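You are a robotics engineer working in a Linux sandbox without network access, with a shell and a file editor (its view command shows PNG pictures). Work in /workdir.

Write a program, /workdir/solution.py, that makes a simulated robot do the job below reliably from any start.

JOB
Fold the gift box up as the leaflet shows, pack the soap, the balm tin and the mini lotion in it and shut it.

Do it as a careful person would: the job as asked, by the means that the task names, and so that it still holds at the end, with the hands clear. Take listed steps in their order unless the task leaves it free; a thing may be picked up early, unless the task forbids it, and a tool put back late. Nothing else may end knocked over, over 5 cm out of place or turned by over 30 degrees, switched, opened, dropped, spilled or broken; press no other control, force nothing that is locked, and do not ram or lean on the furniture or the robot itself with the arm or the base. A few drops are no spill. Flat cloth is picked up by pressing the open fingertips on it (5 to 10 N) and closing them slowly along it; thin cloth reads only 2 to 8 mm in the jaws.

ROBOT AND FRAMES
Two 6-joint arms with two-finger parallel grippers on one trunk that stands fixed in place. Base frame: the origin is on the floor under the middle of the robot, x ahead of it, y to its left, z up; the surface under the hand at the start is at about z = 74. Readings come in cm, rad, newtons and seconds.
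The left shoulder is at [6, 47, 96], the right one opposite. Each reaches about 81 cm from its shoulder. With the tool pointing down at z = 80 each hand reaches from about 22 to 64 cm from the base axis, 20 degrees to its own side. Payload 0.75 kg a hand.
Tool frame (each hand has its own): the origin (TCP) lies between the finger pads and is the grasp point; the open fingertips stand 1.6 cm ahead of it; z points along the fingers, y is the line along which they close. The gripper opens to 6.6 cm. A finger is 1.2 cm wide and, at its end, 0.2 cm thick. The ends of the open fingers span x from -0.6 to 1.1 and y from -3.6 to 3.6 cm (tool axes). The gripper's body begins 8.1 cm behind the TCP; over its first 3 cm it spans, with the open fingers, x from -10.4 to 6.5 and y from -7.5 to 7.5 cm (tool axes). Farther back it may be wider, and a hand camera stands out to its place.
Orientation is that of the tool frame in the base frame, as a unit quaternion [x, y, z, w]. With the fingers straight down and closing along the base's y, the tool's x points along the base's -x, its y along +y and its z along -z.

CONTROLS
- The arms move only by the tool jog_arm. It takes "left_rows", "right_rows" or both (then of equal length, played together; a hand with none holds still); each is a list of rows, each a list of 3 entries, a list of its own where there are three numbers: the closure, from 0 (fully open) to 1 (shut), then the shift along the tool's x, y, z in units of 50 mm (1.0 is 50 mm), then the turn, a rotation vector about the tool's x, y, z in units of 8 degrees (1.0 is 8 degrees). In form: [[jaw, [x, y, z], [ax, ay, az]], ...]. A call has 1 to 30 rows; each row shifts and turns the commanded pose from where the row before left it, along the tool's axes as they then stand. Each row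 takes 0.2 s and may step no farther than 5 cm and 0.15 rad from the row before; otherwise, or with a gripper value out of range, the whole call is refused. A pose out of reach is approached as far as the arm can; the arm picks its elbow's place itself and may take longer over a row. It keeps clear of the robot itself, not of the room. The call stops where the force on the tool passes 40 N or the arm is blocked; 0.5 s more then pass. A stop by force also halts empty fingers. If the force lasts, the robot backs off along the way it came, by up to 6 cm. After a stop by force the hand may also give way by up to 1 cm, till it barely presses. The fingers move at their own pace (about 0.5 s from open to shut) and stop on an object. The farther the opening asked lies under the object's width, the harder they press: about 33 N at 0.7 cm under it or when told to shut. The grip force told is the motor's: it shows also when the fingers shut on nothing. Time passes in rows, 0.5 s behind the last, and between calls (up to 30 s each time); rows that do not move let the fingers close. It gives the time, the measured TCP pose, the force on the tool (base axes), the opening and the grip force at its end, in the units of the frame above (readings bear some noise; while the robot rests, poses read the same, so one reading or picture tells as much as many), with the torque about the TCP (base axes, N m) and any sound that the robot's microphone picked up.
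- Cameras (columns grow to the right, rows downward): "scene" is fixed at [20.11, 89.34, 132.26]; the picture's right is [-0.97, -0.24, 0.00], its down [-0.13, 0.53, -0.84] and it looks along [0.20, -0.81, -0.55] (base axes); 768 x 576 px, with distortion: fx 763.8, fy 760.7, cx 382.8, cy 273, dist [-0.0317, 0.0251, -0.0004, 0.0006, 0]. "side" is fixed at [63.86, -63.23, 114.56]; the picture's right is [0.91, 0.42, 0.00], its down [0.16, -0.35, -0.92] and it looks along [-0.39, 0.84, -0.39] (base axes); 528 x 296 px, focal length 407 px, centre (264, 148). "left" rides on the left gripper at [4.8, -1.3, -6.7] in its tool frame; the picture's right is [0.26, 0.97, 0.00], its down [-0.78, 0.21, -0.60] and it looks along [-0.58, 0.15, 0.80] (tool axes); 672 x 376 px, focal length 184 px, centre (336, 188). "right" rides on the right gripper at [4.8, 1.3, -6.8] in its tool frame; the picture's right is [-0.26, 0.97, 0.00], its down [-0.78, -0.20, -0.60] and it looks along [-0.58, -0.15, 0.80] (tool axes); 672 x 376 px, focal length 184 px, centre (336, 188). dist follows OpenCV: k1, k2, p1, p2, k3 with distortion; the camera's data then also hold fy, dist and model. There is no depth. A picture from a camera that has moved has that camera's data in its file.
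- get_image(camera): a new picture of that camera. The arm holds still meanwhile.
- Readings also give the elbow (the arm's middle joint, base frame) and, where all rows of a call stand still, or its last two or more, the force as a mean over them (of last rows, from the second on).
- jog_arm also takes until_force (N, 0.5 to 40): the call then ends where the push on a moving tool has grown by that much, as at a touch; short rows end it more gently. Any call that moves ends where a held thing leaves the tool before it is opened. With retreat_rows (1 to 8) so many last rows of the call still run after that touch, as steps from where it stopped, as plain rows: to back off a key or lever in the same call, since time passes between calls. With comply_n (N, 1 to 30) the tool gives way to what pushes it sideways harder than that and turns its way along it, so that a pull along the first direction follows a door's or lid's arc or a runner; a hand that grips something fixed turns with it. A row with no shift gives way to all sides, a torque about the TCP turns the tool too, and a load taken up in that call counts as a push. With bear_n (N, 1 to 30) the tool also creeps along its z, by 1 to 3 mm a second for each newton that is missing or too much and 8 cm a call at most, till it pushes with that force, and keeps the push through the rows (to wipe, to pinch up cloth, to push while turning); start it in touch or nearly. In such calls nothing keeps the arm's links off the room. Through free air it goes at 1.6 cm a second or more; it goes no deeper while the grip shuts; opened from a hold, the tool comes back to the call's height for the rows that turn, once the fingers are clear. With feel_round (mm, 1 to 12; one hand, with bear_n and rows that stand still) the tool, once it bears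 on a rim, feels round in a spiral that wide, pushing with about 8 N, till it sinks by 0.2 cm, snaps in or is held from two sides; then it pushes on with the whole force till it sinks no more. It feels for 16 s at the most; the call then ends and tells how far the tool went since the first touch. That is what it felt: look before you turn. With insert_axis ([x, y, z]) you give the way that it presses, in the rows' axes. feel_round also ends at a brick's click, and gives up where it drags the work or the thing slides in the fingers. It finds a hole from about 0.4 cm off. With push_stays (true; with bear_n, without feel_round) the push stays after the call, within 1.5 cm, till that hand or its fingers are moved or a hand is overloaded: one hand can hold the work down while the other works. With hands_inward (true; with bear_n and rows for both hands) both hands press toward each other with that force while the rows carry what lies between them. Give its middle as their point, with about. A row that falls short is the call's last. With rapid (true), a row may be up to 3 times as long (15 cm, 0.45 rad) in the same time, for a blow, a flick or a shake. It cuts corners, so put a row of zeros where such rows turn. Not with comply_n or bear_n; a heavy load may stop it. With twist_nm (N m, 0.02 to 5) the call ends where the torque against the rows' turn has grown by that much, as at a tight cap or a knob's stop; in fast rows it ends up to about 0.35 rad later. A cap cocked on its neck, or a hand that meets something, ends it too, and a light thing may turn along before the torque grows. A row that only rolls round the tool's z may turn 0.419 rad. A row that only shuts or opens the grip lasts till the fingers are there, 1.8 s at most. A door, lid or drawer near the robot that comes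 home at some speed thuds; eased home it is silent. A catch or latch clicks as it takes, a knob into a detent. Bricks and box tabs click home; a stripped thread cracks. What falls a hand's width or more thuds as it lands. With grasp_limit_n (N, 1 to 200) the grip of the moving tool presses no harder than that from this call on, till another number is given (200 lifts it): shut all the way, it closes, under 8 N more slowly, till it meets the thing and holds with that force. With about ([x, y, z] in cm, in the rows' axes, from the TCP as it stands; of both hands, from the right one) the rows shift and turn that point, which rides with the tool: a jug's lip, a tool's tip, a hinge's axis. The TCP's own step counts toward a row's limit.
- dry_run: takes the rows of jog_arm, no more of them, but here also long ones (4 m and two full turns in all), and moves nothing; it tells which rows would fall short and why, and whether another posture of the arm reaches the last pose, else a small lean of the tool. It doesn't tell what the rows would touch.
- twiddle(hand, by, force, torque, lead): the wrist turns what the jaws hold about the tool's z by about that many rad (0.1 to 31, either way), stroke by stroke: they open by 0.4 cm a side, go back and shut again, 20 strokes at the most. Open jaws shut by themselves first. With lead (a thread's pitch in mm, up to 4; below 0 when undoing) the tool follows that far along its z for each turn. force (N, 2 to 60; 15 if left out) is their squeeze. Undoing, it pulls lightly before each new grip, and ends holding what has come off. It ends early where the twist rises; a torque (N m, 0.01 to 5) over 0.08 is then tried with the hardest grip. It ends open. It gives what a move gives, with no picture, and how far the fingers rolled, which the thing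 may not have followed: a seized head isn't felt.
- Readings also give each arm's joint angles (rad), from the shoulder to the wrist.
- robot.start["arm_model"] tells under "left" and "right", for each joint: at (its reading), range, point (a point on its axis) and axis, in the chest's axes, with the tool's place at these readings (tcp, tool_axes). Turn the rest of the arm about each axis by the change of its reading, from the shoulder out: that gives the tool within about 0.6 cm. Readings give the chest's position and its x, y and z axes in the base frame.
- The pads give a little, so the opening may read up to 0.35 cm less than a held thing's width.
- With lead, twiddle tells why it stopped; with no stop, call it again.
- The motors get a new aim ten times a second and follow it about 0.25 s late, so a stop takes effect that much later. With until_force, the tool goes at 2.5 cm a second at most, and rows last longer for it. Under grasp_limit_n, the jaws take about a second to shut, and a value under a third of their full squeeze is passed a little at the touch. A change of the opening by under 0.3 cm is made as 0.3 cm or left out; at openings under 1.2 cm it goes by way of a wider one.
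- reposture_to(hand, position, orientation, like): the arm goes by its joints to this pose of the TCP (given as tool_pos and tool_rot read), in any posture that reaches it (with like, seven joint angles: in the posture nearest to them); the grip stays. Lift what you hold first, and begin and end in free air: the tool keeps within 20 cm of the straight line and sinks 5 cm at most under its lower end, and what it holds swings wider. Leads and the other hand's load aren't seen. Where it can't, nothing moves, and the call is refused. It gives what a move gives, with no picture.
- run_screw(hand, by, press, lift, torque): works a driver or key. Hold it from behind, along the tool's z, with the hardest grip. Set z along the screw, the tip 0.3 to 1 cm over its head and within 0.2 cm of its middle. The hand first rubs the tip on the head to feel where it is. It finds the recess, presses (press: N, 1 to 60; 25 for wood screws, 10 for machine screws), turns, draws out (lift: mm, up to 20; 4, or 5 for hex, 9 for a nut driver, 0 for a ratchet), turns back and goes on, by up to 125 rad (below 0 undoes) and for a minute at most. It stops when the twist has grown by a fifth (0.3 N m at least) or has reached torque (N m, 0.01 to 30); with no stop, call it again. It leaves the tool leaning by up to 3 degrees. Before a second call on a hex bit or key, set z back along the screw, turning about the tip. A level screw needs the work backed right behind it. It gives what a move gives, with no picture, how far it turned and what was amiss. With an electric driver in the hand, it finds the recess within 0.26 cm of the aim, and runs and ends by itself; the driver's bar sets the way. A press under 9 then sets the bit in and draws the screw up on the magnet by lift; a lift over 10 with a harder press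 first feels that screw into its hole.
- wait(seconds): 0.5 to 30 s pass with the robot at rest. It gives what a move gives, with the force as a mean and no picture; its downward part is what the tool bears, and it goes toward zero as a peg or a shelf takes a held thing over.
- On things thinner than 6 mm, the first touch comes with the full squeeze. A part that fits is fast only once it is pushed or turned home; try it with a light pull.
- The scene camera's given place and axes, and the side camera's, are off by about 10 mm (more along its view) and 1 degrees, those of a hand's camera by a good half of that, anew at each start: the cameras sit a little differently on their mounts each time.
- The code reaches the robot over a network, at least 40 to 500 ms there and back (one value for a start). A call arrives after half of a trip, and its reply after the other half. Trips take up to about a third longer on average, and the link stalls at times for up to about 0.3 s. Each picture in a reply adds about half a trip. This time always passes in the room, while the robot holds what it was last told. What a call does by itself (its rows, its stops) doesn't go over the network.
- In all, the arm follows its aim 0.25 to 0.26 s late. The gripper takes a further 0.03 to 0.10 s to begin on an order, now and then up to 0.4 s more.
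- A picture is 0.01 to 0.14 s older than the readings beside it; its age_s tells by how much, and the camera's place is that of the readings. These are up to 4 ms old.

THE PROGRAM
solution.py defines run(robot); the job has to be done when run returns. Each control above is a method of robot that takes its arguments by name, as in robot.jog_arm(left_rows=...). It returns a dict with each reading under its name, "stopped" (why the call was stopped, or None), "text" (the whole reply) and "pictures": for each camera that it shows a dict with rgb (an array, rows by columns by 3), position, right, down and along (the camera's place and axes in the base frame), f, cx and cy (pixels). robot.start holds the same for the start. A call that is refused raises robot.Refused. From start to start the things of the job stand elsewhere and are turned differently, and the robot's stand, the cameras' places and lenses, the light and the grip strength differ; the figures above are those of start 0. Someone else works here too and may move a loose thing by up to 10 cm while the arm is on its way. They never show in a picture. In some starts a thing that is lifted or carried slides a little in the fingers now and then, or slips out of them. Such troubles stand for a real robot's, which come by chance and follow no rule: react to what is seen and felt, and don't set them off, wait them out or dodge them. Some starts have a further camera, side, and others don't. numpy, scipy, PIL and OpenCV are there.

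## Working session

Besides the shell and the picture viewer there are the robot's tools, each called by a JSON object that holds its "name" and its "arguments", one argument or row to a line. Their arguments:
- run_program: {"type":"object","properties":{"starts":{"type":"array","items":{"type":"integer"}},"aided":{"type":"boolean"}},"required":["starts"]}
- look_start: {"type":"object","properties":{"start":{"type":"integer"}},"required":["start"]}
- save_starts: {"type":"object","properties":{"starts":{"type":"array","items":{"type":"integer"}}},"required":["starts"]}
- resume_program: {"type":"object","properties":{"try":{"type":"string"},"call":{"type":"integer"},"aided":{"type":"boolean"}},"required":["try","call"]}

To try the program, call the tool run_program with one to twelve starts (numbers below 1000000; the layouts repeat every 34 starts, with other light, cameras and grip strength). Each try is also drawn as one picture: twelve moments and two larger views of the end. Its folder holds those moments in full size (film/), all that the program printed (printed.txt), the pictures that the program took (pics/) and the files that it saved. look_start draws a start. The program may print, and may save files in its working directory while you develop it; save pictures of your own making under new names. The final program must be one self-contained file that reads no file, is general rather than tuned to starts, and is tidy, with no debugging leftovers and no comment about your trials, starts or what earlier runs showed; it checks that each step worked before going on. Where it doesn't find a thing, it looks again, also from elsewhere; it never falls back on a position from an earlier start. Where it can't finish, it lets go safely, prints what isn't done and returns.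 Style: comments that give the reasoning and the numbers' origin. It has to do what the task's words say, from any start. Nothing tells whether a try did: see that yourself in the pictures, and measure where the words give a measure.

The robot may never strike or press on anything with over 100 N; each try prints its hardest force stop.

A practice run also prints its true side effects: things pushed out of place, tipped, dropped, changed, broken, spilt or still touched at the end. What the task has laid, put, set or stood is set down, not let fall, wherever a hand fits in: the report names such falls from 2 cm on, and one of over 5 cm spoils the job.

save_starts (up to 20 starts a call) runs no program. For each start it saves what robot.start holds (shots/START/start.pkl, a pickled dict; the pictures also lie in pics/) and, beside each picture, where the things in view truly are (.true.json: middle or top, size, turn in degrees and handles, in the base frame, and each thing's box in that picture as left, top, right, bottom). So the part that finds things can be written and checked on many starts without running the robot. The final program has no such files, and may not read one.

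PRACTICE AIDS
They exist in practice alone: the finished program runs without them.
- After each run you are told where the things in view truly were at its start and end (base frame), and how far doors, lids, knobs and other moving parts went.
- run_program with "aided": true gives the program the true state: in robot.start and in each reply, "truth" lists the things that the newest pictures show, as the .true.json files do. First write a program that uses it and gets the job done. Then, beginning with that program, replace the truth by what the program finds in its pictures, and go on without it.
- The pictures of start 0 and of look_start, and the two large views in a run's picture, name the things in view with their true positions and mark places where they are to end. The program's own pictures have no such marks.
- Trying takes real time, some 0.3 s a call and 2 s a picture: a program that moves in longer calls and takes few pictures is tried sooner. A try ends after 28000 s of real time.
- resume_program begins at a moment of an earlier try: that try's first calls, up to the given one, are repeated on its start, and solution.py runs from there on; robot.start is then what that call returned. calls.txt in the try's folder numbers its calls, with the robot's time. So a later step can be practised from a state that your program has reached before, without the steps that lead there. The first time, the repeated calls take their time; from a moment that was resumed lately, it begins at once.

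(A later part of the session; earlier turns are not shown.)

{"name": "run_program", "arguments": {
  "starts": [200,201,202,203,204,205,206,207,208,209],
  "aided": true
}}

```text
start 200: the program ran to its end; ended at 334 s after 226 calls; force stops 0; side effects: none; picture: runs/081_start200/film.png
truly, at the start (base frame, cm): gift box middle [44.6, 9.9, 74.1], turned 2.0 degrees; soap middle [50.3, -11.8, 75.9], turned 10.0 degrees; gift box inside top [44.5, 10.0, 74.3], turned 2.0 degrees; balm tin middle [51.9, -20.5, 75.8], turned -6.0 degrees; mini lotion middle [51.4, -29.3, 75.9], turned 89.0 degrees; parts board middle [50.9, -20.5, 74.4], turned 4.0 degrees; gift box left side middle [33.5, 9.5, 74.1], turned to 0.0 degrees (shut 90.0, open 0.0); gift box left front ear middle [33.8, 0.0, 74.1], turned to -0.0 degrees (shut 90.0, open 0.0); gift box left back ear middle [33.2, 18.8, 74.1], turned to 0.0 degrees (shut 90.0, open 0.0); gift box inner wall middle [45.0, -4.9, 74.1], turned to 0.0 degrees (shut 90.0, open 0.0); gift box wall top middle [44.9, -2.2, 74.1], turned to -0.0 degrees (shut 90.0, open 0.0); gift box front wall middle [44.8, 0.5, 74.1], turned to -0.0 degrees (shut 90.0, open 0.0); gift box back wall middle [44.3, 19.2, 74.1], turned to -0.0 degrees (shut 90.0, open 0.0); gift box left lid wing middle [34.0, 28.0, 74.1], turned to 0.0 degrees (shut 90.0, open 0.0); gift box lid middle [44.0, 28.0, 74.1], turned to 0.0 degrees (shut 90.0, open 0.0); gift box right side middle [55.6, 10.2, 74.1], turned to 0.0 degrees (shut 90.0, open 0.0)
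truly, at the end (base frame, cm): gift box middle [42.0, 19.1, 74.2], turned 6.0 degrees; soap middle [50.3, -11.8, 75.9], turned 10.0 degrees; gift box inside top [42.0, 19.3, 74.3], turned 6.0 degrees; balm tin middle [51.9, -20.5, 75.8], turned -6.0 degrees; mini lotion middle [51.4, -29.3, 75.9], turned 89.0 degrees; gift box front wall middle [42.9, 9.8, 74.2], turned to 0.4 degrees (shut 90.0, open 0.0); gift box wall top middle [43.2, 7.1, 74.2], turned to -0.1 degrees (shut 90.0, open 0.0); gift box inner wall middle [43.4, 4.4, 74.2], turned to 0.1 degrees (shut 90.0, open 0.0); gift box left front ear middle [31.9, 8.6, 74.2], turned to 0.2 degrees (shut 90.0, open 0.0); gift box right front ear middle [52.2, 10.6, 76.5], turned to -11.3 degrees (shut 90.0, open 0.0); gift box right side middle [50.8, 19.9, 76.6], turned to 86.0 degrees (shut 90.0, open 0.0); gift box left side middle [31.0, 18.0, 74.2], turned to 0.0 degrees (shut 90.0, open 0.0); gift box left back ear middle [30.1, 27.2, 74.2], turned to 0.1 degrees (shut 90.0, open 0.0); gift box back wall middle [41.1, 28.4, 74.2], turned to -0.0 degrees (shut 90.0, open 0.0); gift box right back ear middle [50.4, 29.2, 76.5], turned to -11.3 degrees (shut 90.0, open 0.0); gift box left lid wing middle [30.2, 36.4, 74.2], turned to 0.4 degrees (shut 90.0, open 0.0)
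truly, parts that move: gift box left side turns from 90 (shut) to 0 (open) degrees: 0 at the start, 0 to 14.3 on the way, 0 at the end; gift box left front ear turns from 90 (shut) to 0 (open) degrees: -0 at the start, -0 to 0.2 on the way, 0.2 at the end; gift box left back ear turns from 90 (shut) to 0 (open) degrees: 0 at the start, 0 to 0.1 on the way, 0.1 at the end; gift box inner wall turns from 90 (shut) to 0 (open) degrees: 0 at the start, 0 to 0.3 on the way, 0.1 at the end; gift box wall top turns from 90 (shut) to 0 (open) degrees: -0 at the start, -0.2 to -0 on the way, -0.1 at the end; gift box front wall turns from 90 (shut) to 0 (open) degrees: -0 at the start, -0 to 0.5 on the way, 0.4 at the end; gift box back wall turns from 90 (shut) to 0 (open) degrees: -0 at the start, -0.3 to -0 on the way, -0 at the end; gift box left lid wing turns from 90 (shut) to 0 (open) degrees: 0 at the start, 0 to 0.5 on the way, 0.4 at the end
stopped at raise_sides the near side does not stay folded

start 201: the program ran to its end; ended at 901 s after 412 calls; force stops 0; side effects: none; picture: runs/081_start201/film.png
truly, at the start (base frame, cm): gift box middle [48.2, 11.1, 74.1], turned -11.0 degrees; soap middle [41.0, -24.5, 75.9], turned 111.0 degrees; gift box inside top [48.2, 11.3, 74.3], turned -11.0 degrees; balm tin middle [49.3, -21.2, 75.8], turned 95.0 degrees; mini lotion middle [58.0, -19.9, 75.9], turned -170.0 degrees; parts board middle [49.5, -22.2, 74.4], turned 105.0 degrees; gift box left side middle [37.3, 13.3, 74.1], turned to 0.0 degrees (shut 90.0, open 0.0); gift box left front ear middle [35.5, 4.0, 74.1], turned to -0.0 degrees (shut 90.0, open 0.0); gift box left back ear middle [39.2, 22.4, 74.1], turned to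 0.0 degrees (shut 90.0, open 0.0); gift box inner wall middle [45.3, -3.3, 74.1], turned to 0.0 degrees (shut 90.0, open 0.0); gift box front wall middle [46.3, 2.0, 74.1], turned to -0.0 degrees (shut 90.0, open 0.0); gift box wall top middle [45.8, -0.7, 74.1], turned to -0.0 degrees (shut 90.0, open 0.0); gift box back wall middle [50.0, 20.3, 74.1], turned to -0.0 degrees (shut 90.0, open 0.0); gift box left lid wing middle [42.0, 31.2, 74.1], turned to 0.0 degrees (shut 90.0, open 0.0); gift box right front ear middle [57.1, -0.3, 74.1], turned to -0.0 degrees (shut 90.0, open 0.0); gift box right side middle [59.0, 9.0, 74.1], turned to 0.0 degrees (shut 90.0, open 0.0)
truly, at the end (base frame, cm): gift box middle [40.7, 17.1, 74.1], turned 16.0 degrees; soap middle [38.1, 14.6, 75.4], turned -166.0 degrees; gift box inside top [40.6, 17.2, 74.3], turned 16.0 degrees; balm tin middle [45.2, 17.1, 75.3], turned -162.0 degrees; mini lotion middle [40.4, 21.2, 75.4], turned -73.0 degrees; gift box back wall middle [38.7, 23.8, 76.6], turned to 87.5 degrees (shut 90.0, open 0.0); gift box left back ear middle [33.1, 21.7, 76.6], turned to 89.6 degrees (shut 90.0, open 0.0); gift box right back ear middle [44.6, 25.1, 76.6], turned to 89.6 degrees (shut 90.0, open 0.0); parts board middle [49.5, -22.2, 74.4], turned 105.0 degrees; gift box lid middle [40.5, 17.7, 78.7], turned to 94.6 degrees (shut 90.0, open 0.0); gift box left lid wing middle [32.6, 15.2, 76.9], turned to 88.2 degrees (shut 90.0, open 0.0); gift box right lid wing middle [48.5, 19.8, 76.9], turned to 87.8 degrees (shut 90.0, open 0.0); gift box left side middle [32.4, 14.7, 76.6], turned to 89.6 degrees (shut 90.0, open 0.0); gift box right side middle [49.0, 19.5, 76.6], turned to 89.6 degrees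 (shut 90.0, open 0.0); gift box wall top middle [42.5, 10.7, 79.0], turned to 79.1 degrees (shut 90.0, open 0.0); gift box lid flap middle [42.3, 11.5, 76.5], turned to 85.1 degrees (shut 90.0, open 0.0)
truly, parts that move: gift box left side turns from 90 (shut) to 0 (open) degrees: 0 at the start, 0 to 142.8 on the way, 89.6 at the end; gift box left front ear turns from 90 (shut) to 0 (open) degrees: -0 at the start, -18.9 to 150.8 on the way, 89.6 at the end; gift box left back ear turns from 90 (shut) to 0 (open) degrees: 0 at the start, -18.8 to 149.2 on the way, 89.6 at the end; gift box inner wall turns from 90 (shut) to 0 (open) degrees: 0 at the start, 0 to 110.8 on the way, 99.9 at the end; gift box front wall turns from 90 (shut) to 0 (open) degrees: -0 at the start, -2.7 to 90.6 on the way, 89.5 at the end; gift box wall top turns from 90 (shut) to 0 (open) degrees: -0 at the start, -0.3 to 97.1 on the way, 79.1 at the end; gift box back wall turns from 90 (shut) to 0 (open) degrees: -0 at the start, -1.3 to 90.5 on the way, 87.5 at the end; gift box left lid wing turns from 90 (shut) to 0 (open) degrees: 0 at the start, 0 to 147.7 on the way, 88.2 at the end
finished

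start 202: the program ran to its end; ended at 812 s after 396 calls; force stops 0; side effects: none; picture: runs/081_start202/film.png
truly, at the start (base frame, cm): gift box middle [34.1, 15.6, 74.1], turned -11.0 degrees; soap middle [33.5, -14.5, 75.9], turned 97.0 degrees; gift box inside top [34.1, 15.7, 74.3], turned -11.0 degrees; balm tin middle [42.3, -13.3, 75.8], turned 81.0 degrees; mini lotion middle [51.1, -14.1, 75.9], turned 176.0 degrees; gift box front wall middle [32.2, 6.4, 74.1], turned to -0.0 degrees (shut 90.0, open 0.0); gift box left side middle [23.2, 17.7, 74.1], turned to 0.0 degrees (shut 90.0, open 0.0); gift box wall top middle [31.7, 3.7, 74.1], turned to -0.0 degrees (shut 90.0, open 0.0); gift box back wall middle [35.9, 24.7, 74.1], turned to -0.0 degrees (shut 90.0, open 0.0); gift box left front ear middle [21.4, 8.4, 74.1], turned to -0.0 degrees (shut 90.0, open 0.0); gift box right side middle [44.9, 13.4, 74.1], turned to 0.0 degrees (shut 90.0, open 0.0); gift box inner wall middle [31.2, 1.1, 74.1], turned to 0.0 degrees (shut 90.0, open 0.0); parts board middle [42.3, -14.3, 74.4], turned 91.0 degrees; gift box left back ear middle [25.1, 26.8, 74.1], turned to 0.0 degrees (shut 90.0, open 0.0); gift box right front ear middle [43.0, 4.1, 74.1], turned to -0.0 degrees (shut 90.0, open 0.0); gift box right back ear middle [46.7, 22.5, 74.1], turned to 0.0 degrees (shut 90.0, open 0.0)
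truly, at the end (base frame, cm): gift box middle [39.5, 16.7, 74.1], turned 13.0 degrees; soap middle [36.8, 14.5, 75.4], turned -170.0 degrees; gift box inside top [39.4, 16.9, 74.3], turned 13.0 degrees; balm tin middle [44.0, 16.5, 75.3], turned 172.0 degrees; mini lotion middle [39.3, 20.7, 75.4], turned -77.0 degrees; parts board middle [42.3, -14.3, 74.4], turned 91.0 degrees; gift box back wall middle [37.9, 23.5, 76.6], turned to 87.3 degrees (shut 90.0, open 0.0); gift box left back ear middle [32.2, 21.8, 76.6], turned to 89.4 degrees (shut 90.0, open 0.0); gift box right back ear middle [43.8, 24.5, 76.6], turned to 89.4 degrees (shut 90.0, open 0.0); gift box lid middle [39.3, 17.4, 78.9], turned to 92.7 degrees (shut 90.0, open 0.0); gift box left lid wing middle [31.3, 15.2, 77.1], turned to 88.1 degrees (shut 90.0, open 0.0); gift box left side middle [31.0, 14.7, 76.6], turned to 89.5 degrees (shut 90.0, open 0.0); gift box right lid wing middle [47.4, 19.0, 77.1], turned to 87.7 degrees (shut 90.0, open 0.0); gift box right side middle [47.9, 18.7, 76.6], turned to 89.5 degrees (shut 90.0, open 0.0); gift box wall top middle [41.0, 10.3, 79.0], turned to 79.2 degrees (shut 90.0, open 0.0); gift box lid flap middle [40.8, 11.1, 77.0], turned to 86.9 degrees (shut 90.0, open 0.0)
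truly, parts that move: gift box front wall turns from 90 (shut) to 0 (open) degrees: -0 at the start, -4.3 to 90.6 on the way, 89.5 at the end; gift box left side turns from 90 (shut) to 0 (open) degrees: 0 at the start, 0 to 142.7 on the way, 89.5 at the end; gift box wall top turns from 90 (shut) to 0 (open) degrees: -0 at the start, -0.2 to 96.9 on the way, 79.2 at the end; gift box back wall turns from 90 (shut) to 0 (open) degrees: -0 at the start, -1.2 to 90.5 on the way, 87.3 at the end; gift box left front ear turns from 90 (shut) to 0 (open) degrees: -0 at the start, -18.5 to 150.8 on the way, 89.6 at the end; gift box right side turns from 90 (shut) to 0 (open) degrees: 0 at the start, 0 to 141.3 on the way, 89.5 at the end; gift box inner wall turns from 90 (shut) to 0 (open) degrees: 0 at the start, 0 to 110.9 on the way, 99.8 at the end; gift box left back ear turns from 90 (shut) to 0 (open) degrees: 0 at the start, -18.5 to 149.2 on the way, 89.4 at the end
finished

start 203: the program ran to its end; ended at 896 s after 415 calls; force stops 0; side effects: none; picture: runs/081_start203/film.png
truly, at the start (base frame, cm): gift box middle [36.6, 10.9, 74.1], turned -13.0 degrees; soap middle [41.5, -20.7, 75.9], turned 107.0 degrees; gift box inside top [36.7, 11.1, 74.3], turned -13.0 degrees; balm tin middle [50.0, -18.1, 75.8], turned 91.0 degrees; mini lotion middle [58.8, -17.5, 75.9], turned -174.0 degrees; gift box left side middle [25.9, 13.5, 74.1], turned to 0.0 degrees (shut 90.0, open 0.0); gift box back wall middle [38.8, 20.0, 74.1], turned to -0.0 degrees (shut 90.0, open 0.0); gift box left back ear middle [28.0, 22.5, 74.1], turned to 0.0 degrees (shut 90.0, open 0.0); gift box front wall middle [34.5, 1.8, 74.1], turned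 to -0.0 degrees (shut 90.0, open 0.0); gift box left front ear middle [23.7, 4.2, 74.1], turned to -0.0 degrees (shut 90.0, open 0.0); gift box wall top middle [33.8, -0.8, 74.1], turned to -0.0 degrees (shut 90.0, open 0.0); gift box right side middle [47.4, 8.4, 74.1], turned to 0.0 degrees (shut 90.0, open 0.0); gift box inner wall middle [33.2, -3.5, 74.1], turned to 0.0 degrees (shut 90.0, open 0.0); gift box lid middle [40.8, 28.5, 74.1], turned to -0.0 degrees (shut 90.0, open 0.0); gift box right back ear middle [49.5, 17.4, 74.1], turned to 0.0 degrees (shut 90.0, open 0.0); gift box left lid wing middle [31.2, 31.1, 74.1], turned to 0.0 degrees (shut 90.0, open 0.0)
truly, at the end (base frame, cm): gift box middle [38.6, 17.1, 74.1], turned 14.0 degrees; soap middle [35.9, 15.0, 75.4], turned -167.0 degrees; gift box inside top [38.6, 17.3, 74.3], turned 14.0 degrees; balm tin middle [42.9, 16.8, 75.3], turned -170.0 degrees; mini lotion middle [38.2, 21.4, 75.4], turned -76.0 degrees; gift box back wall middle [36.9, 24.0, 76.6], turned to 87.4 degrees (shut 90.0, open 0.0); gift box left back ear middle [31.2, 22.1, 76.6], turned to 89.5 degrees (shut 90.0, open 0.0); gift box right back ear middle [42.9, 25.0, 76.6], turned to 89.6 degrees (shut 90.0, open 0.0); gift box lid middle [38.5, 17.8, 78.9], turned to 93.1 degrees (shut 90.0, open 0.0); parts board middle [50.2, -19.1, 74.4], turned 101.0 degrees; gift box left lid wing middle [30.5, 15.6, 77.1], turned to 87.7 degrees (shut 90.0, open 0.0); gift box right lid wing middle [46.6, 19.6, 77.1], turned to 87.7 degrees (shut 90.0, open 0.0); gift box left side middle [30.2, 15.1, 76.6], turned to 89.3 degrees (shut 90.0, open 0.0); gift box right side middle [47.1, 19.2, 76.6], turned to 89.3 degrees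 (shut 90.0, open 0.0); gift box wall top middle [40.2, 10.7, 79.0], turned to 82.5 degrees (shut 90.0, open 0.0); gift box lid flap middle [40.0, 11.5, 76.9], turned to 86.6 degrees (shut 90.0, open 0.0)
truly, parts that move: gift box left side turns from 90 (shut) to 0 (open) degrees: 0 at the start, 0 to 142.7 on the way, 89.3 at the end; gift box back wall turns from 90 (shut) to 0 (open) degrees: -0 at the start, -1.3 to 90.5 on the way, 87.4 at the end; gift box left back ear turns from 90 (shut) to 0 (open) degrees: 0 at the start, -18.6 to 148.9 on the way, 89.5 at the end; gift box front wall turns from 90 (shut) to 0 (open) degrees: -0 at the start, -1.9 to 90.6 on the way, 89.4 at the end; gift box left front ear turns from 90 (shut) to 0 (open) degrees: -0 at the start, -18.6 to 150.7 on the way, 89.6 at the end; gift box wall top turns from 90 (shut) to 0 (open) degrees: -0 at the start, -0.2 to 96.9 on the way, 82.5 at the end; gift box right side turns from 90 (shut) to 0 (open) degrees: 0 at the start, 0 to 139.2 on the way, 89.3 at the end; gift box inner wall turns from 90 (shut) to 0 (open) degrees: 0 at the start, 0 to 110.9 on the way, 96.5 at the end
finished

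start 204: the program ran to its end; ended at 1028 s after 501 calls; force stops 0; side effects: none; picture: runs/081_start204/film.png
truly, at the start (base frame, cm): gift box middle [37.6, 21.3, 74.1], turned 46.0 degrees; soap middle [49.8, -13.6, 75.9], turned -100.0 degrees; gift box inside top [37.5, 21.4, 74.3], turned 46.0 degrees; balm tin middle [41.1, -12.2, 75.8], turned -116.0 degrees; mini lotion middle [32.9, -8.8, 75.9], turned -21.0 degrees; gift box right side middle [45.2, 29.3, 74.1], turned to 0.0 degrees (shut 90.0, open 0.0); gift box back wall middle [30.9, 27.7, 74.1], turned to -0.0 degrees (shut 90.0, open 0.0); gift box right back ear middle [38.5, 35.7, 74.1], turned to 0.0 degrees (shut 90.0, open 0.0); gift box front wall middle [44.4, 14.8, 74.1], turned to -0.0 degrees (shut 90.0, open 0.0); parts board middle [41.4, -11.2, 74.4], turned -106.0 degrees; gift box right front ear middle [52.1, 22.7, 74.1], turned to -0.0 degrees (shut 90.0, open 0.0); gift box wall top middle [46.3, 12.9, 74.1], turned to -0.0 degrees (shut 90.0, open 0.0); gift box left side middle [30.0, 13.3, 74.1], turned to 0.0 degrees (shut 90.0, open 0.0); gift box lid middle [24.5, 33.8, 74.1], turned to -0.0 degrees (shut 90.0, open 0.0); gift box right lid wing middle [31.2, 41.2, 74.1], turned to 0.0 degrees (shut 90.0, open 0.0); gift box left back ear middle [23.3, 19.7, 74.1], turned to 0.0 degrees (shut 90.0, open 0.0)
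truly, at the end (base frame, cm): gift box middle [39.5, 17.2, 74.1], turned 13.0 degrees; soap middle [36.7, 14.6, 75.4], turned 9.0 degrees; gift box inside top [39.4, 17.4, 74.3], turned 13.0 degrees; balm tin middle [44.1, 17.0, 75.3], turned -30.0 degrees; mini lotion middle [39.1, 21.1, 75.4], turned 103.0 degrees; gift box back wall middle [37.9, 24.0, 76.6], turned to 87.5 degrees (shut 90.0, open 0.0); parts board middle [41.4, -11.2, 74.4], turned -106.0 degrees; gift box left back ear middle [32.2, 22.3, 76.6], turned to 89.7 degrees (shut 90.0, open 0.0); gift box right back ear middle [43.8, 25.0, 76.6], turned to 89.7 degrees (shut 90.0, open 0.0); gift box lid middle [39.3, 17.9, 78.9], turned to 93.2 degrees (shut 90.0, open 0.0); gift box left lid wing middle [31.3, 15.7, 77.1], turned to 87.7 degrees (shut 90.0, open 0.0); gift box left side middle [31.0, 15.2, 76.6], turned to 89.3 degrees (shut 90.0, open 0.0); gift box right lid wing middle [47.4, 19.5, 77.1], turned to 87.7 degrees (shut 90.0, open 0.0); gift box right side middle [47.9, 19.2, 76.6], turned to 89.3 degrees (shut 90.0, open 0.0); gift box wall top middle [41.0, 10.8, 79.0], turned to 79.3 degrees (shut 90.0, open 0.0); gift box lid flap middle [40.8, 11.6, 76.8], turned to 86.5 degrees (shut 90.0, open 0.0)
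truly, parts that move: gift box right side turns from 90 (shut) to 0 (open) degrees: 0 at the start, 0 to 143.1 on the way, 89.3 at the end; gift box back wall turns from 90 (shut) to 0 (open) degrees: -0 at the start, -1.5 to 90.5 on the way, 87.5 at the end; gift box right back ear turns from 90 (shut) to 0 (open) degrees: 0 at the start, -19.6 to 150.5 on the way, 89.7 at the end; gift box front wall turns from 90 (shut) to 0 (open) degrees: -0 at the start, -1.2 to 90.6 on the way, 89.5 at the end; gift box right front ear turns from 90 (shut) to 0 (open) degrees: -0 at the start, -19.7 to 149.5 on the way, 89.6 at the end; gift box wall top turns from 90 (shut) to 0 (open) degrees: -0 at the start, -0.3 to 97.8 on the way, 79.3 at the end; gift box left side turns from 90 (shut) to 0 (open) degrees: 0 at the start, 0 to 141.7 on the way, 89.3 at the end; gift box lid turns from 90 (shut) to 0 (open) degrees: -0 at the start, -0.2 to 93.2 on the way, 93.2 at the end
finished

start 205: the program ran to its end; ended at 802 s after 388 calls; force stops 0; side effects: none; picture: runs/081_start205/film.png
truly, at the start (base frame, cm): gift box middle [33.5, 15.8, 74.1], turned -25.0 degrees; soap middle [50.9, -18.3, 75.9], turned -102.0 degrees; gift box inside top [33.6, 15.9, 74.3], turned -25.0 degrees; balm tin middle [42.2, -16.5, 75.8], turned -118.0 degrees; mini lotion middle [34.2, -12.8, 75.9], turned -23.0 degrees; gift box front wall middle [29.6, 7.3, 74.1], turned to -0.0 degrees (shut 90.0, open 0.0); gift box wall top middle [28.4, 4.8, 74.1], turned to -0.0 degrees (shut 90.0, open 0.0); gift box right side middle [43.6, 11.1, 74.1], turned to 0.0 degrees (shut 90.0, open 0.0); gift box back wall middle [37.5, 24.2, 74.1], turned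 to -0.0 degrees (shut 90.0, open 0.0); gift box left side middle [23.5, 20.5, 74.1], turned to -0.0 degrees (shut 90.0, open 0.0); gift box inner wall middle [27.3, 2.4, 74.1], turned to 0.0 degrees (shut 90.0, open 0.0); parts board middle [42.6, -15.6, 74.4], turned -108.0 degrees; gift box right front ear middle [39.5, 2.5, 74.1], turned to -0.0 degrees (shut 90.0, open 0.0); gift box left front ear middle [19.5, 11.8, 74.1], turned to -0.0 degrees (shut 90.0, open 0.0); gift box right back ear middle [47.5, 19.5, 74.1], turned to 0.0 degrees (shut 90.0, open 0.0); gift box left back ear middle [27.4, 28.8, 74.1], turned to 0.0 degrees (shut 90.0, open 0.0)
truly, at the end (base frame, cm): gift box middle [39.8, 17.2, 74.1], turned 14.0 degrees; soap middle [37.2, 14.8, 75.4], turned 10.0 degrees; gift box inside top [39.8, 17.4, 74.3], turned 14.0 degrees; balm tin middle [44.5, 17.1, 75.3], turned -26.0 degrees; mini lotion middle [39.4, 20.9, 75.4], turned 104.0 degrees; parts board middle [42.6, -15.6, 74.4], turned -108.0 degrees; gift box back wall middle [38.1, 24.0, 76.6], turned to 88.5 degrees (shut 90.0, open 0.0); gift box left back ear middle [32.4, 22.1, 76.6], turned to 91.0 degrees (shut 90.0, open 0.0); gift box right back ear middle [44.0, 25.0, 76.6], turned to 91.0 degrees (shut 90.0, open 0.0); gift box lid middle [39.7, 17.8, 78.8], turned to 92.8 degrees (shut 90.0, open 0.0); gift box left lid wing middle [31.7, 15.5, 77.0], turned to 87.7 degrees (shut 90.0, open 0.0); gift box left side middle [31.4, 15.1, 76.6], turned to 89.4 degrees (shut 90.0, open 0.0); gift box right lid wing middle [47.8, 19.6, 77.0], turned to 87.7 degrees (shut 90.0, open 0.0); gift box right side middle [48.2, 19.4, 76.6], turned to 89.4 degrees (shut 90.0, open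 0.0); gift box wall top middle [41.5, 10.8, 79.0], turned to 80.5 degrees (shut 90.0, open 0.0); gift box lid flap middle [41.3, 11.6, 76.7], turned to 87.1 degrees (shut 90.0, open 0.0)
truly, parts that move: gift box front wall turns from 90 (shut) to 0 (open) degrees: -0 at the start, -0.8 to 90.6 on the way, 89.5 at the end; gift box wall top turns from 90 (shut) to 0 (open) degrees: -0 at the start, -0.2 to 97.3 on the way, 80.5 at the end; gift box right side turns from 90 (shut) to 0 (open) degrees: 0 at the start, 0 to 142.2 on the way, 89.4 at the end; gift box back wall turns from 90 (shut) to 0 (open) degrees: -0 at the start, -1.3 to 90.5 on the way, 88.5 at the end; gift box left side turns from 90 (shut) to 0 (open) degrees: -0 at the start, -0 to 145 on the way, 89.4 at the end; gift box inner wall turns from 90 (shut) to 0 (open) degrees: 0 at the start, 0 to 108.5 on the way, 98.6 at the end; gift box right front ear turns from 90 (shut) to 0 (open) degrees: -0 at the start, -17.1 to 149.9 on the way, 89.6 at the end; gift box left front ear turns from 90 (shut) to 0 (open) degrees: -0 at the start, -24.8 to 150.4 on the way, 89.6 at the end
finished

start 206: the program ran to its end; ended at 835 s after 425 calls; force stops 2, the hardest at 48 N; side effects: none; picture: runs/081_start206/film.png
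truly, at the start (base frame, cm): gift box middle [41.6, 24.6, 74.1], turned -5.0 degrees; soap middle [49.9, -2.8, 75.9], turned -28.0 degrees; gift box inside top [41.6, 24.7, 74.3], turned -5.0 degrees; balm tin middle [45.8, -10.7, 75.8], turned -44.0 degrees; mini lotion middle [40.0, -17.4, 75.9], turned 51.0 degrees; gift box front wall middle [40.8, 15.3, 74.1], turned to -0.0 degrees (shut 90.0, open 0.0); parts board middle [45.0, -10.1, 74.4], turned -34.0 degrees; gift box wall top middle [40.5, 12.6, 74.1], turned to -0.0 degrees (shut 90.0, open 0.0); gift box inner wall middle [40.2, 9.9, 74.1], turned to 0.0 degrees (shut 90.0, open 0.0); gift box left front ear middle [29.7, 16.2, 74.1], turned to -0.0 degrees (shut 90.0, open 0.0); gift box left side middle [30.6, 25.6, 74.1], turned to 0.0 degrees (shut 90.0, open 0.0); gift box right front ear middle [51.7, 14.1, 74.1], turned to -0.0 degrees (shut 90.0, open 0.0); gift box right side middle [52.7, 23.5, 74.1], turned to 0.0 degrees (shut 90.0, open 0.0); gift box back wall middle [42.5, 33.9, 74.1], turned to -0.0 degrees (shut 90.0, open 0.0); gift box left back ear middle [31.5, 34.8, 74.1], turned to 0.0 degrees (shut 90.0, open 0.0); gift box right back ear middle [53.5, 32.8, 74.1], turned to 0.0 degrees (shut 90.0, open 0.0)
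truly, at the end (base frame, cm): gift box middle [38.8, 16.5, 74.1], turned 13.0 degrees; soap middle [36.0, 14.2, 75.4], turned 11.0 degrees; gift box inside top [38.8, 16.7, 74.3], turned 13.0 degrees; balm tin middle [43.4, 16.4, 75.3], turned 45.0 degrees; mini lotion middle [37.9, 20.5, 75.4], turned 104.0 degrees; gift box back wall middle [37.2, 23.3, 76.6], turned to 87.3 degrees (shut 90.0, open 0.0); gift box left back ear middle [31.5, 21.6, 76.6], turned to 89.4 degrees (shut 90.0, open 0.0); gift box right back ear middle [43.2, 24.3, 76.6], turned to 89.4 degrees (shut 90.0, open 0.0); parts board middle [45.0, -10.5, 74.4], turned -34.0 degrees; gift box lid middle [38.7, 17.2, 79.0], turned to 92.6 degrees (shut 90.0, open 0.0); gift box left lid wing middle [30.7, 15.1, 77.2], turned to 87.7 degrees (shut 90.0, open 0.0); gift box right lid wing middle [46.8, 18.8, 77.2], turned to 88.1 degrees (shut 90.0, open 0.0); gift box left side middle [30.3, 14.6, 76.6], turned to 89.2 degrees (shut 90.0, open 0.0); gift box right side middle [47.3, 18.4, 76.6], turned to 89.2 degrees (shut 90.0, open 0.0); gift box wall top middle [40.3, 10.1, 79.0], turned to 88.6 degrees (shut 90.0, open 0.0); gift box lid flap middle [40.1, 10.9, 77.0], turned to 87.0 degrees (shut 90.0, open 0.0)
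truly, parts that move: gift box front wall turns from 90 (shut) to 0 (open) degrees: -0 at the start, -1.8 to 90.6 on the way, 89.4 at the end; gift box wall top turns from 90 (shut) to 0 (open) degrees: -0 at the start, -0.3 to 96.4 on the way, 88.6 at the end; gift box inner wall turns from 90 (shut) to 0 (open) degrees: 0 at the start, 0 to 110.7 on the way, 90.5 at the end; gift box left front ear turns from 90 (shut) to 0 (open) degrees: -0 at the start, -22.6 to 150.6 on the way, 89.6 at the end; gift box left side turns from 90 (shut) to 0 (open) degrees: 0 at the start, 0 to 144.2 on the way, 89.2 at the end; gift box right front ear turns from 90 (shut) to 0 (open) degrees: -0 at the start, -24.6 to 150.4 on the way, 89.6 at the end; gift box right side turns from 90 (shut) to 0 (open) degrees: 0 at the start, 0 to 144.9 on the way, 89.2 at the end; gift box back wall turns from 90 (shut) to 0 (open) degrees: -0 at the start, -1.4 to 90.5 on the way, 87.3 at the end
finished

start 207: the program ran to its end; ended at 549 s after 250 calls; force stops 2, the hardest at 40 N; side effects: none; picture: runs/081_start207/film.png
truly, at the start (base frame, cm): gift box middle [48.3, 24.7, 74.1], turned -3.0 degrees; soap middle [43.9, -4.1, 75.9], turned 8.0 degrees; gift box inside top [48.3, 24.9, 74.3], turned -3.0 degrees; balm tin middle [45.3, -12.8, 75.8], turned -8.0 degrees; mini lotion middle [44.6, -21.7, 75.9], turned 87.0 degrees; gift box left front ear middle [36.8, 15.7, 74.1], turned to -0.0 degrees (shut 90.0, open 0.0); gift box left side middle [37.2, 25.2, 74.1], turned to 0.0 degrees (shut 90.0, open 0.0); gift box front wall middle [47.8, 15.4, 74.1], turned to -0.0 degrees (shut 90.0, open 0.0); gift box wall top middle [47.7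, 12.6, 74.1], turned to -0.0 degrees (shut 90.0, open 0.0); gift box inner wall middle [47.6, 10.0, 74.1], turned to 0.0 degrees (shut 90.0, open 0.0); parts board middle [44.3, -12.9, 74.4], turned 2.0 degrees; gift box left back ear middle [37.7, 34.5, 74.1], turned to 0.0 degrees (shut 90.0, open 0.0); gift box back wall middle [48.7, 34.0, 74.1], turned to -0.0 degrees (shut 90.0, open 0.0); gift box right front ear middle [58.9, 14.7, 74.1], turned to -0.0 degrees (shut 90.0, open 0.0); gift box right side middle [59.3, 24.2, 74.1], turned to 0.0 degrees (shut 90.0, open 0.0); gift box left lid wing middle [39.2, 43.6, 74.1], turned to 0.0 degrees (shut 90.0, open 0.0)
truly, at the end (base frame, cm): gift box middle [38.8, 10.6, 74.2], turned 11.0 degrees; soap middle [43.9, -4.1, 75.9], turned 8.0 degrees; gift box inside top [38.8, 10.8, 74.3], turned 11.0 degrees; balm tin middle [45.3, -12.8, 75.8], turned -8.0 degrees; mini lotion middle [44.6, -21.7, 75.9], turned 87.0 degrees; gift box right back ear middle [43.6, 18.5, 76.8], turned to 85.9 degrees (shut 90.0, open 0.0); gift box left back ear middle [31.4, 16.1, 76.8], turned to 85.4 degrees (shut 90.0, open 0.0); gift box back wall middle [37.0, 19.8, 74.2], turned to -0.0 degrees (shut 90.0, open 0.0); gift box lid middle [35.3, 28.4, 74.2], turned to 0.0 degrees (shut 90.0, open 0.0); gift box right lid wing middle [45.0, 30.7, 74.2], turned to 0.3 degrees (shut 90.0, open 0.0); gift box right side middle [47.6, 12.4, 76.6], turned to 83.8 degrees (shut 90.0, open 0.0); gift box left lid wing middle [25.4, 26.7, 74.2], turned to 0.2 degrees (shut 90.0, open 0.0); gift box left side middle [30.1, 8.9, 76.6], turned to 84.6 degrees (shut 90.0, open 0.0); parts board middle [44.3, -12.9, 74.4], turned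 2.0 degrees; gift box lid flap middle [33.6, 36.6, 74.2], turned to 0.1 degrees (shut 90.0, open 0.0); gift box inner wall middle [40.3, 3.3, 79.2], turned to 62.6 degrees (shut 90.0, open 0.0)
truly, parts that move: gift box left front ear turns from 90 (shut) to 0 (open) degrees: -0 at the start, -18.7 to 149.3 on the way, 86.4 at the end; gift box left side turns from 90 (shut) to 0 (open) degrees: 0 at the start, 0 to 142.7 on the way, 84.6 at the end; gift box front wall turns from 90 (shut) to 0 (open) degrees: -0 at the start, -3.5 to 90.1 on the way, 51.5 at the end; gift box wall top turns from 90 (shut) to 0 (open) degrees: -0 at the start, -0.2 to 97.5 on the way, 51.1 at the end; gift box inner wall turns from 90 (shut) to 0 (open) degrees: 0 at the start, 0 to 109.9 on the way, 62.6 at the end; gift box left back ear turns from 90 (shut) to 0 (open) degrees: 0 at the start, -18.7 to 151 on the way, 85.4 at the end; gift box back wall turns from 90 (shut) to 0 (open) degrees: -0 at the start, -1.4 to 1 on the way, -0 at the end; gift box right front ear turns from 90 (shut) to 0 (open) degrees: -0 at the start, -10.4 to 150.1 on the way, 86.5 at the end
stopped at roll_front the front wall does not lock

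start 208: the program ran to its end; ended at 927 s after 379 calls; force stops 0; side effects: none; picture: runs/081_start208/film.png
truly, at the start (base frame, cm): gift box middle [37.9, 12.8, 74.1], turned 10.0 degrees; soap middle [30.2, -21.0, 75.9], turned 123.0 degrees; gift box inside top [37.8, 12.9, 74.3], turned 10.0 degrees; balm tin middle [37.6, -16.1, 75.8], turned 107.0 degrees; mini lotion middle [45.9, -13.0, 75.9], turned -158.0 degrees; parts board middle [38.0, -17.0, 74.4], turned 117.0 degrees; gift box left side middle [27.0, 10.9, 74.1], turned to 0.0 degrees (shut 90.0, open 0.0); gift box back wall middle [36.3, 22.0, 74.1], turned to -0.0 degrees (shut 90.0, open 0.0); gift box left back ear middle [25.4, 20.1, 74.1], turned to 0.0 degrees (shut 90.0, open 0.0); gift box front wall middle [39.4, 3.6, 74.1], turned to -0.0 degrees (shut 90.0, open 0.0); gift box left front ear middle [28.5, 1.6, 74.1], turned to -0.0 degrees (shut 90.0, open 0.0); gift box lid middle [34.9, 30.6, 74.1], turned to 0.0 degrees (shut 90.0, open 0.0); gift box left lid wing middle [25.0, 29.3, 74.1], turned to 0.0 degrees (shut 90.0, open 0.0); gift box wall top middle [39.9, 0.9, 74.1], turned to -0.0 degrees (shut 90.0, open 0.0); gift box right side middle [48.8, 14.6, 74.1], turned to 0.0 degrees (shut 90.0, open 0.0); gift box right back ear middle [47.2, 23.7, 74.1], turned to 0.0 degrees (shut 90.0, open 0.0)
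truly, at the end (base frame, cm): gift box middle [39.5, 16.7, 74.1], turned 13.0 degrees; soap middle [36.8, 14.4, 75.4], turned -168.0 degrees; gift box inside top [39.5, 16.8, 74.3], turned 13.0 degrees; balm tin middle [44.2, 16.4, 75.3], turned -166.0 degrees; mini lotion middle [39.4, 20.7, 75.4], turned -78.0 degrees; parts board middle [38.0, -17.0, 74.4], turned 117.0 degrees; gift box back wall middle [38.0, 23.5, 76.6], turned to 87.4 degrees (shut 90.0, open 0.0); gift box left back ear middle [32.2, 21.8, 76.6], turned to 89.6 degrees (shut 90.0, open 0.0); gift box right back ear middle [43.9, 24.4, 76.6], turned to 89.6 degrees (shut 90.0, open 0.0); gift box lid middle [39.4, 17.3, 78.9], turned to 92.7 degrees (shut 90.0, open 0.0); gift box left lid wing middle [31.4, 15.2, 77.1], turned to 87.7 degrees (shut 90.0, open 0.0); gift box left side middle [31.1, 14.7, 76.6], turned to 89.2 degrees (shut 90.0, open 0.0); gift box right lid wing middle [47.5, 18.9, 77.1], turned to 87.7 degrees (shut 90.0, open 0.0); gift box right side middle [48.0, 18.6, 76.6], turned to 89.2 degrees (shut 90.0, open 0.0); gift box wall top middle [41.0, 10.2, 79.0], turned to 80.4 degrees (shut 90.0, open 0.0); gift box lid flap middle [40.8, 11.0, 77.0], turned to 87.0 degrees (shut 90.0, open 0.0)
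truly, parts that move: gift box left side turns from 90 (shut) to 0 (open) degrees: 0 at the start, 0 to 144.1 on the way, 89.2 at the end; gift box back wall turns from 90 (shut) to 0 (open) degrees: -0 at the start, -1.3 to 90.5 on the way, 87.4 at the end; gift box left back ear turns from 90 (shut) to 0 (open) degrees: 0 at the start, -22.3 to 149.5 on the way, 89.6 at the end; gift box front wall turns from 90 (shut) to 0 (open) degrees: -0 at the start, -1.3 to 90.6 on the way, 89.5 at the end; gift box left front ear turns from 90 (shut) to 0 (open) degrees: -0 at the start, -22.4 to 150.4 on the way, 89.6 at the end; gift box lid turns from 90 (shut) to 0 (open) degrees: 0 at the start, -0.2 to 92.7 on the way, 92.7 at the end; gift box left lid wing turns from 90 (shut) to 0 (open) degrees: 0 at the start, 0 to 146.2 on the way, 87.7 at the end; gift box wall top turns from 90 (shut) to 0 (open) degrees: -0 at the start, -0.2 to 97.2 on the way, 80.4 at the end
finished

start 209: the program ran to its end; ended at 821 s after 392 calls; force stops 0; side effects: none; picture: runs/081_start209/film.png
truly, at the start (base frame, cm): gift box middle [42.9, 4.1, 74.1], turned 6.0 degrees; soap middle [50.8, -34.2, 75.9], turned -166.0 degrees; gift box inside top [42.8, 4.3, 74.3], turned 6.0 degrees; balm tin middle [48.5, -25.7, 75.8], turned 178.0 degrees; mini lotion middle [48.3, -16.8, 75.9], turned -87.0 degrees; gift box left side middle [31.9, 2.9, 74.1], turned to 0.0 degrees (shut 90.0, open 0.0); gift box left front ear middle [32.9, -6.5, 74.1], turned to -0.0 degrees (shut 90.0, open 0.0); gift box left back ear middle [30.9, 12.1, 74.1], turned to 0.0 degrees (shut 90.0, open 0.0); gift box front wall middle [43.9, -5.1, 74.1], turned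 to -0.0 degrees (shut 90.0, open 0.0); gift box back wall middle [41.8, 13.4, 74.1], turned to -0.0 degrees (shut 90.0, open 0.0); gift box wall top middle [44.2, -7.9, 74.1], turned to -0.0 degrees (shut 90.0, open 0.0); gift box inner wall middle [44.5, -10.5, 74.1], turned to 0.0 degrees (shut 90.0, open 0.0); parts board middle [49.5, -25.5, 74.4], turned -172.0 degrees; gift box right side middle [53.9, 5.4, 74.1], turned to 0.0 degrees (shut 90.0, open 0.0); gift box left lid wing middle [30.9, 21.3, 74.1], turned to 0.0 degrees (shut 90.0, open 0.0); gift box lid middle [40.9, 22.1, 74.1], turned to -0.0 degrees (shut 90.0, open 0.0)
truly, at the end (base frame, cm): gift box middle [39.0, 17.2, 74.1], turned 14.0 degrees; soap middle [36.3, 14.7, 75.4], turned 10.0 degrees; gift box inside top [38.9, 17.3, 74.3], turned 14.0 degrees; balm tin middle [44.1, 17.1, 75.3], turned -76.0 degrees; mini lotion middle [38.8, 21.0, 75.4], turned -76.0 degrees; gift box back wall middle [37.3, 23.9, 76.6], turned to 89.3 degrees (shut 90.0, open 0.0); gift box left back ear middle [31.6, 22.1, 76.6], turned to 89.5 degrees (shut 90.0, open 0.0); gift box right back ear middle [43.2, 25.0, 76.6], turned to 89.5 degrees (shut 90.0, open 0.0); parts board middle [49.5, -25.5, 74.4], turned -172.0 degrees; gift box lid middle [38.8, 17.7, 78.9], turned to 90.9 degrees (shut 90.0, open 0.0); gift box left lid wing middle [30.9, 15.4, 77.1], turned to 87.7 degrees (shut 90.0, open 0.0); gift box left side middle [30.5, 15.0, 76.6], turned to 89.1 degrees (shut 90.0, open 0.0); gift box right lid wing middle [46.9, 19.5, 77.1], turned to 87.7 degrees (shut 90.0, open 0.0); gift box right side middle [47.4, 19.3, 76.6], turned to 89.1 degrees (shut 90.0, open 0.0); gift box wall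 top middle [40.6, 10.8, 79.0], turned to 81.4 degrees (shut 90.0, open 0.0); gift box lid flap middle [40.4, 11.5, 76.9], turned to 89.2 degrees (shut 90.0, open 0.0)
truly, parts that move: gift box left side turns from 90 (shut) to 0 (open) degrees: 0 at the start, 0 to 145.3 on the way, 89.1 at the end; gift box left front ear turns from 90 (shut) to 0 (open) degrees: -0 at the start, -25.7 to 149.7 on the way, 89.6 at the end; gift box left back ear turns from 90 (shut) to 0 (open) degrees: 0 at the start, -25.7 to 149.6 on the way, 89.5 at the end; gift box front wall turns from 90 (shut) to 0 (open) degrees: -0 at the start, -2.7 to 90.6 on the way, 89.5 at the end; gift box back wall turns from 90 (shut) to 0 (open) degrees: -0 at the start, -1.3 to 90.5 on the way, 89.3 at the end; gift box wall top turns from 90 (shut) to 0 (open) degrees: -0 at the start, -0.3 to 96.9 on the way, 81.4 at the end; gift box inner wall turns from 90 (shut) to 0 (open) degrees: 0 at the start, 0 to 109 on the way, 97.6 at the end; gift box right side turns from 90 (shut) to 0 (open) degrees: 0 at the start, 0 to 143.7 on the way, 89.1 at the end
finished
```

```bash
cd /workdir && dev/sum 081
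```

```text
## runs/081_start200
-- #49 t=75 try: the blank does not slide into reach
-- #69 t=104 try: the far side does not stay folded
-- #78 t=115 try: the far side does not stay folded
-- #87 t=125 try: the far side does not stay folded
-- #137 t=226 try: the near side does not stay folded
-- #145 t=235 try: the near side does not stay folded
-- #153 t=244 try: the near side does not stay folded
-- #161 t=254 try: the near side does not stay folded
-- #170 t=264 try: the near side does not stay folded
-- #179 t=275 try: the near side does not stay folded
-- #187 t=284 try: the near side does not stay folded
-- #195 t=294 try: the near side does not stay folded
-- #204 t=304 try: the near side does not stay folded
-- #213 t=314 try: the near side does not stay folded
STOPPED raise_sides Stuck('the near side does not stay folded') ['raise_side:1268', 'fold:1037', '_repeat:2080', 'repeat:1033']
## runs/081_start201
-- #47 t=81 try: the blank does not slide into reach
#82 LOOK SLSLSL at 40.7,20.0,8.0 fs=87 OFF fbe+13
#90 LOOK SLSLSL at 40.8,19.9,7.9 ns=-3 OFF fbe+13
-- #90 t=175 try: the near side does not stay folded
#99 LOOK SLSLSL at 40.8,19.9,7.9 ns=-3 OFF fbe+12
-- #106 t=196 try: the near side does not stay folded
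#115 LOOK SLSLSL at 41.2,19.8,7.4 ns=0 OFF fbe+13 ns-4
#122 LOOK Sl!SLSL at 41.7,19.6,6.0 ns=61 
#127 LOOK Sl!SLSL at 41.9,19.6,5.5 ns=85 OFF fbe+12 nfe+17
#140 LOOK SLSLSL at 41.8,19.7,6.0 fbe=88 OFF nfe+19
#149 LOOK SLSLSL at 41.8,19.7,6.3 nbe=87 OFF nfe+19
#221 LOOK s!LSLSL at 41.5,13.3,5.0 bw=44 
#410 LOOK SLSLSL at 40.0,17.0,16.1 bw=82 l=90 OFF bw-5 l-5
FINISHED t=901 -0.2,0.3,-0.1 bw=88 fbe=90 ffe=90? fs=90 gw=88 f=85 fw=90? iw=100? l=95 nbe=90 nfe=90? ns=90 nw=88 wt=79
## runs/081_start202
-- #47 t=73 try: the blank does not slide into reach
-- #89 t=157 try: the near side does not stay folded
#104 LOOK Sl!SLSL at 41.7,19.5,3.0 ns=59 
#109 LOOK Sl!SLSL at 41.8,19.5,2.5 ns=86 OFF nfe+12
#123 LOOK SLSLSL at 41.9,19.9,3.0 fbe=87 OFF nfe+8
#132 LOOK SLSLSL at 41.8,19.8,3.2 nbe=86 OFF nfe+8
#195 LOOK SLSLSL at 41.6,13.1,5.1 fw=90 wt=80 iw=100 bw=-5 l=5 fs=89 ffe=90 fbe=87 ns=89 nfe=90 nbe=87 OFF bw-5
#394 LOOK SLSLSL at 39.5,16.8,13.6 bw=88 l=88 OFF l-4
FINISHED t=812 -0.1,-0.2,-0.6 bw=87 fbe=89 ffe=90? fs=90 gw=88 f=87 fw=90? iw=100? l=93 nbe=89 nfe=90? ns=90 nw=88 wt=79
## runs/081_start203
-- #47 t=78 try: the blank does not slide into reach
#97 LOOK Sl!SLSL at 41.2,19.8,2.9 ns=71 
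#102 LOOK Sl!SLSl! at 41.4,19.7,2.5 ns=85 OFF nbe+7
#115 LOOK SLSLSL at 41.5,19.9,2.5 fbe=88 OFF nbe+6
#334 lift_to<carry r 3.8,-25.5,4.7 e 11.6,-11.6,-0.2 F -4,-2 BUMPED stopped in row 10 (right hand): the held thing left the tool; the commanded pose is
FINISHED t=896 -0.0,-0.2,-0.1 bw=87 fbe=90 ffe=90? fs=89 gw=88 f=87 fw=89? iw=96? l=93 nbe=90 nfe=90? ns=89 nw=88 wt=82
## runs/081_start204
-- #47 t=78 try: the blank does not slide into reach
-- #67 t=109 try: the far side does not stay folded
#84 LOOK Sl!SLSL at 40.3,21.9,10.2 fs=61 
-- #118 t=217 try: the near side does not stay folded
-- #127 t=229 try: the near side does not stay folded
-- #156 t=281 try: the near side does not stay folded
-- #164 t=292 try: the near side does not stay folded
-- #173 t=304 try: the near side does not stay folded
-- #182 t=315 try: the near side does not stay folded
#197 LOOK Sl!Sl!Sl! at 42.5,21.1,2.2 ns=74 OFF ns+5
#304 LOOK SLSLSL at 42.3,12.8,4.3 bw=40 OFF bw-5 f+6
#499 LOOK SLSLSL at 39.5,17.0,13.3 bw=83 l=91 OFF bw-4
FINISHED t=1028 -0.0,0.1,-0.3 bw=88 fbe=90 ffe=90? fs=89 gw=88 f=86 fw=90? iw=100? l=93 nbe=90 nfe=90? ns=89 nw=88 wt=79
## runs/081_start205
-- #47 t=74 try: the blank does not slide into reach
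#97 LOOK Sl!SLSL at 41.3,19.9,3.4 ns=70 
#102 LOOK SLSLSL at 41.6,19.8,2.7 ns=87 OFF nfe+13 nbe+10
#116 LOOK SLSLSL at 41.6,19.9,2.3 fbe=88 OFF nfe+13 nbe+8
#125 LOOK SLSLSL at 41.6,19.9,2.4 nbe=86 OFF nfe+13
#187 LOOK SLSLSL at 41.4,13.1,5.8 fw=90 wt=80 iw=100 bw=-5 l=4 fs=89 ffe=90 fbe=88 ns=89 nfe=90 nbe=87 OFF bw-4
#197 LOOK s!LSLSL at 41.7,13.1,5.0 bw=45 
FINISHED t=802 -0.1,-0.1,-0.2 bw=88 fbe=91 ffe=90? fs=89 gw=88 f=87 fw=90? iw=99? l=93 nbe=91 nfe=90? ns=89 nw=88 wt=80
## runs/081_start206
-- #47 t=69 try: the blank does not slide into reach
-- #89 t=153 try: the near side does not stay folded
#93 butt<pry l -14.2,-2.8,-0.1 e -0.4,0.2,0.0 F -1,0,3 w5.62 BUMPED stopped in row 2 (left hand): the force on the tool passed its limit at 48 N (the r
-- #101 t=173 try: the near side does not stay folded
#111 pry<act2 l -13.7,-3.3,1.1 e 0.4,0.1,0.5 F 0,-1,-2 w4.94 BUMPED stopped in row 2 (right hand): the force on the tool passed its limit at 40 N (the 
-- #119 t=206 try: the near side does not stay folded
#138 LOOK Sl!Sl!Sl! at 40.7,22.1,2.0 ns=60 
#143 LOOK Sl!SLSL at 41.0,21.9,1.7 ns=87 OFF nfe+11 nbe+8
#157 LOOK SLSLSL at 40.9,22.1,1.4 fbe=87 OFF nfe+11
#166 LOOK SLSLSL at 40.8,22.2,1.6 nbe=87 OFF nfe+11
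#423 LOOK SLSLSL at 39.0,16.8,13.6 bw=89 l=90 OFF wt-9 iw+10
FINISHED t=835 -0.1,-0.1,-0.6 bw=87 fbe=89 ffe=90? fs=89 gw=88 f=87 fw=89? iw=90? l=93 nbe=89 nfe=90? ns=89 nw=88 wt=89
## runs/081_start207
-- #47 t=77 try: the blank does not slide into reach
#75 LOOK Sl!SLSl! at 41.4,21.7,4.2 fs=61 
#89 LOOK Sl!Sl!Sl! at 41.6,21.8,2.5 ns=9 
#96 LOOK Sl!SLSL at 41.7,21.8,2.3 ns=68 
#101 LOOK Sl!SLSL at 41.9,21.7,1.8 ns=86 OFF nfe+11 nbe+4
#115 LOOK SLSLSL at 42.0,21.9,2.0 fbe=87 OFF nfe+10
#124 LOOK SLSLSL at 41.7,21.9,2.8 nbe=88 OFF nfe+9
#188 LOOK Sl!Sl!s!l!SLSLSL at 35.8,11.7,8.6 iw=60 fw=53 
-- #188 t=423 try: the front wall does not lock
#204 seat_tabs<act2 r -3.0,-6.8,1.5 e -0.5,-0.2,-0.9 F -0,0, BUMPED stopped in row 3 (left hand): the force on the tool passed its limit at 40 N (the r
#230 LOOK SLSLSL at 38.7,10.8,11.0 iw=40 fw=54 OFF fw-36 wt-17 iw-68
-- #230 t=509 try: the front wall does not lock
#238 seat_tabs<act2 r -2.8,-6.8,1.6 e -0.3,-0.2,-0.8 F -3,-4 BUMPED stopped in row 3 (left hand): the force on the tool passed its limit at 40 N (the r
#246 LOOK SLSLSL at 38.6,10.2,11.0 iw=57 fw=55 OFF iw-5
STOPPED roll_front Stuck('the front wall does not lock') ['run:2113', 'roll_front:1430', '_repeat:2080', 'repeat:1033']
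## runs/081_start208
#88 LOOK Sl!Sl!Sl! at 41.0,19.6,8.9 ns=71 
#134 LOOK SLSLSL at 41.5,19.9,8.6 ffe=90 OFF nfe+4
#152 LOOK SLSLSL at 38.3,12.5,12.4 fw=36 OFF fw+4 nfe+5
#187 LOOK Sl!SLSL at 41.9,12.9,4.5 bw=44 
#217 LOOK SLSLSL at 41.7,13.8,4.4 fw=90 wt=80 iw=100 bw=43 f=-14 fs=89 ffe=90 fbe=87 gw=87 ns=89 nfe=90 nbe=87 nw=88 OFF f-5
FINISHED t=926 -0.2,-0.1,0.8 bw=87 fbe=90 ffe=90? fs=89 gw=88 f=87 fw=90? iw=99? l=93 nbe=90 nfe=90? ns=89 nw=88 wt=80
## runs/081_start209
#88 LOOK Sl!SLSL at 41.7,19.7,8.1 ns=71 
#93 LOOK SLSLSL at 41.9,19.7,7.4 ns=87 OFF nbe+13
#390 LOOK SLSLSL at 39.7,17.3,14.4 bw=89 l=86 OFF l-5
FINISHED t=821 -0.1,0.2,-0.4 bw=89 fbe=90 ffe=90? fs=89 gw=88 f=89 fw=90? iw=98? l=91 nbe=90 nfe=90? ns=89 nw=88 wt=81
```

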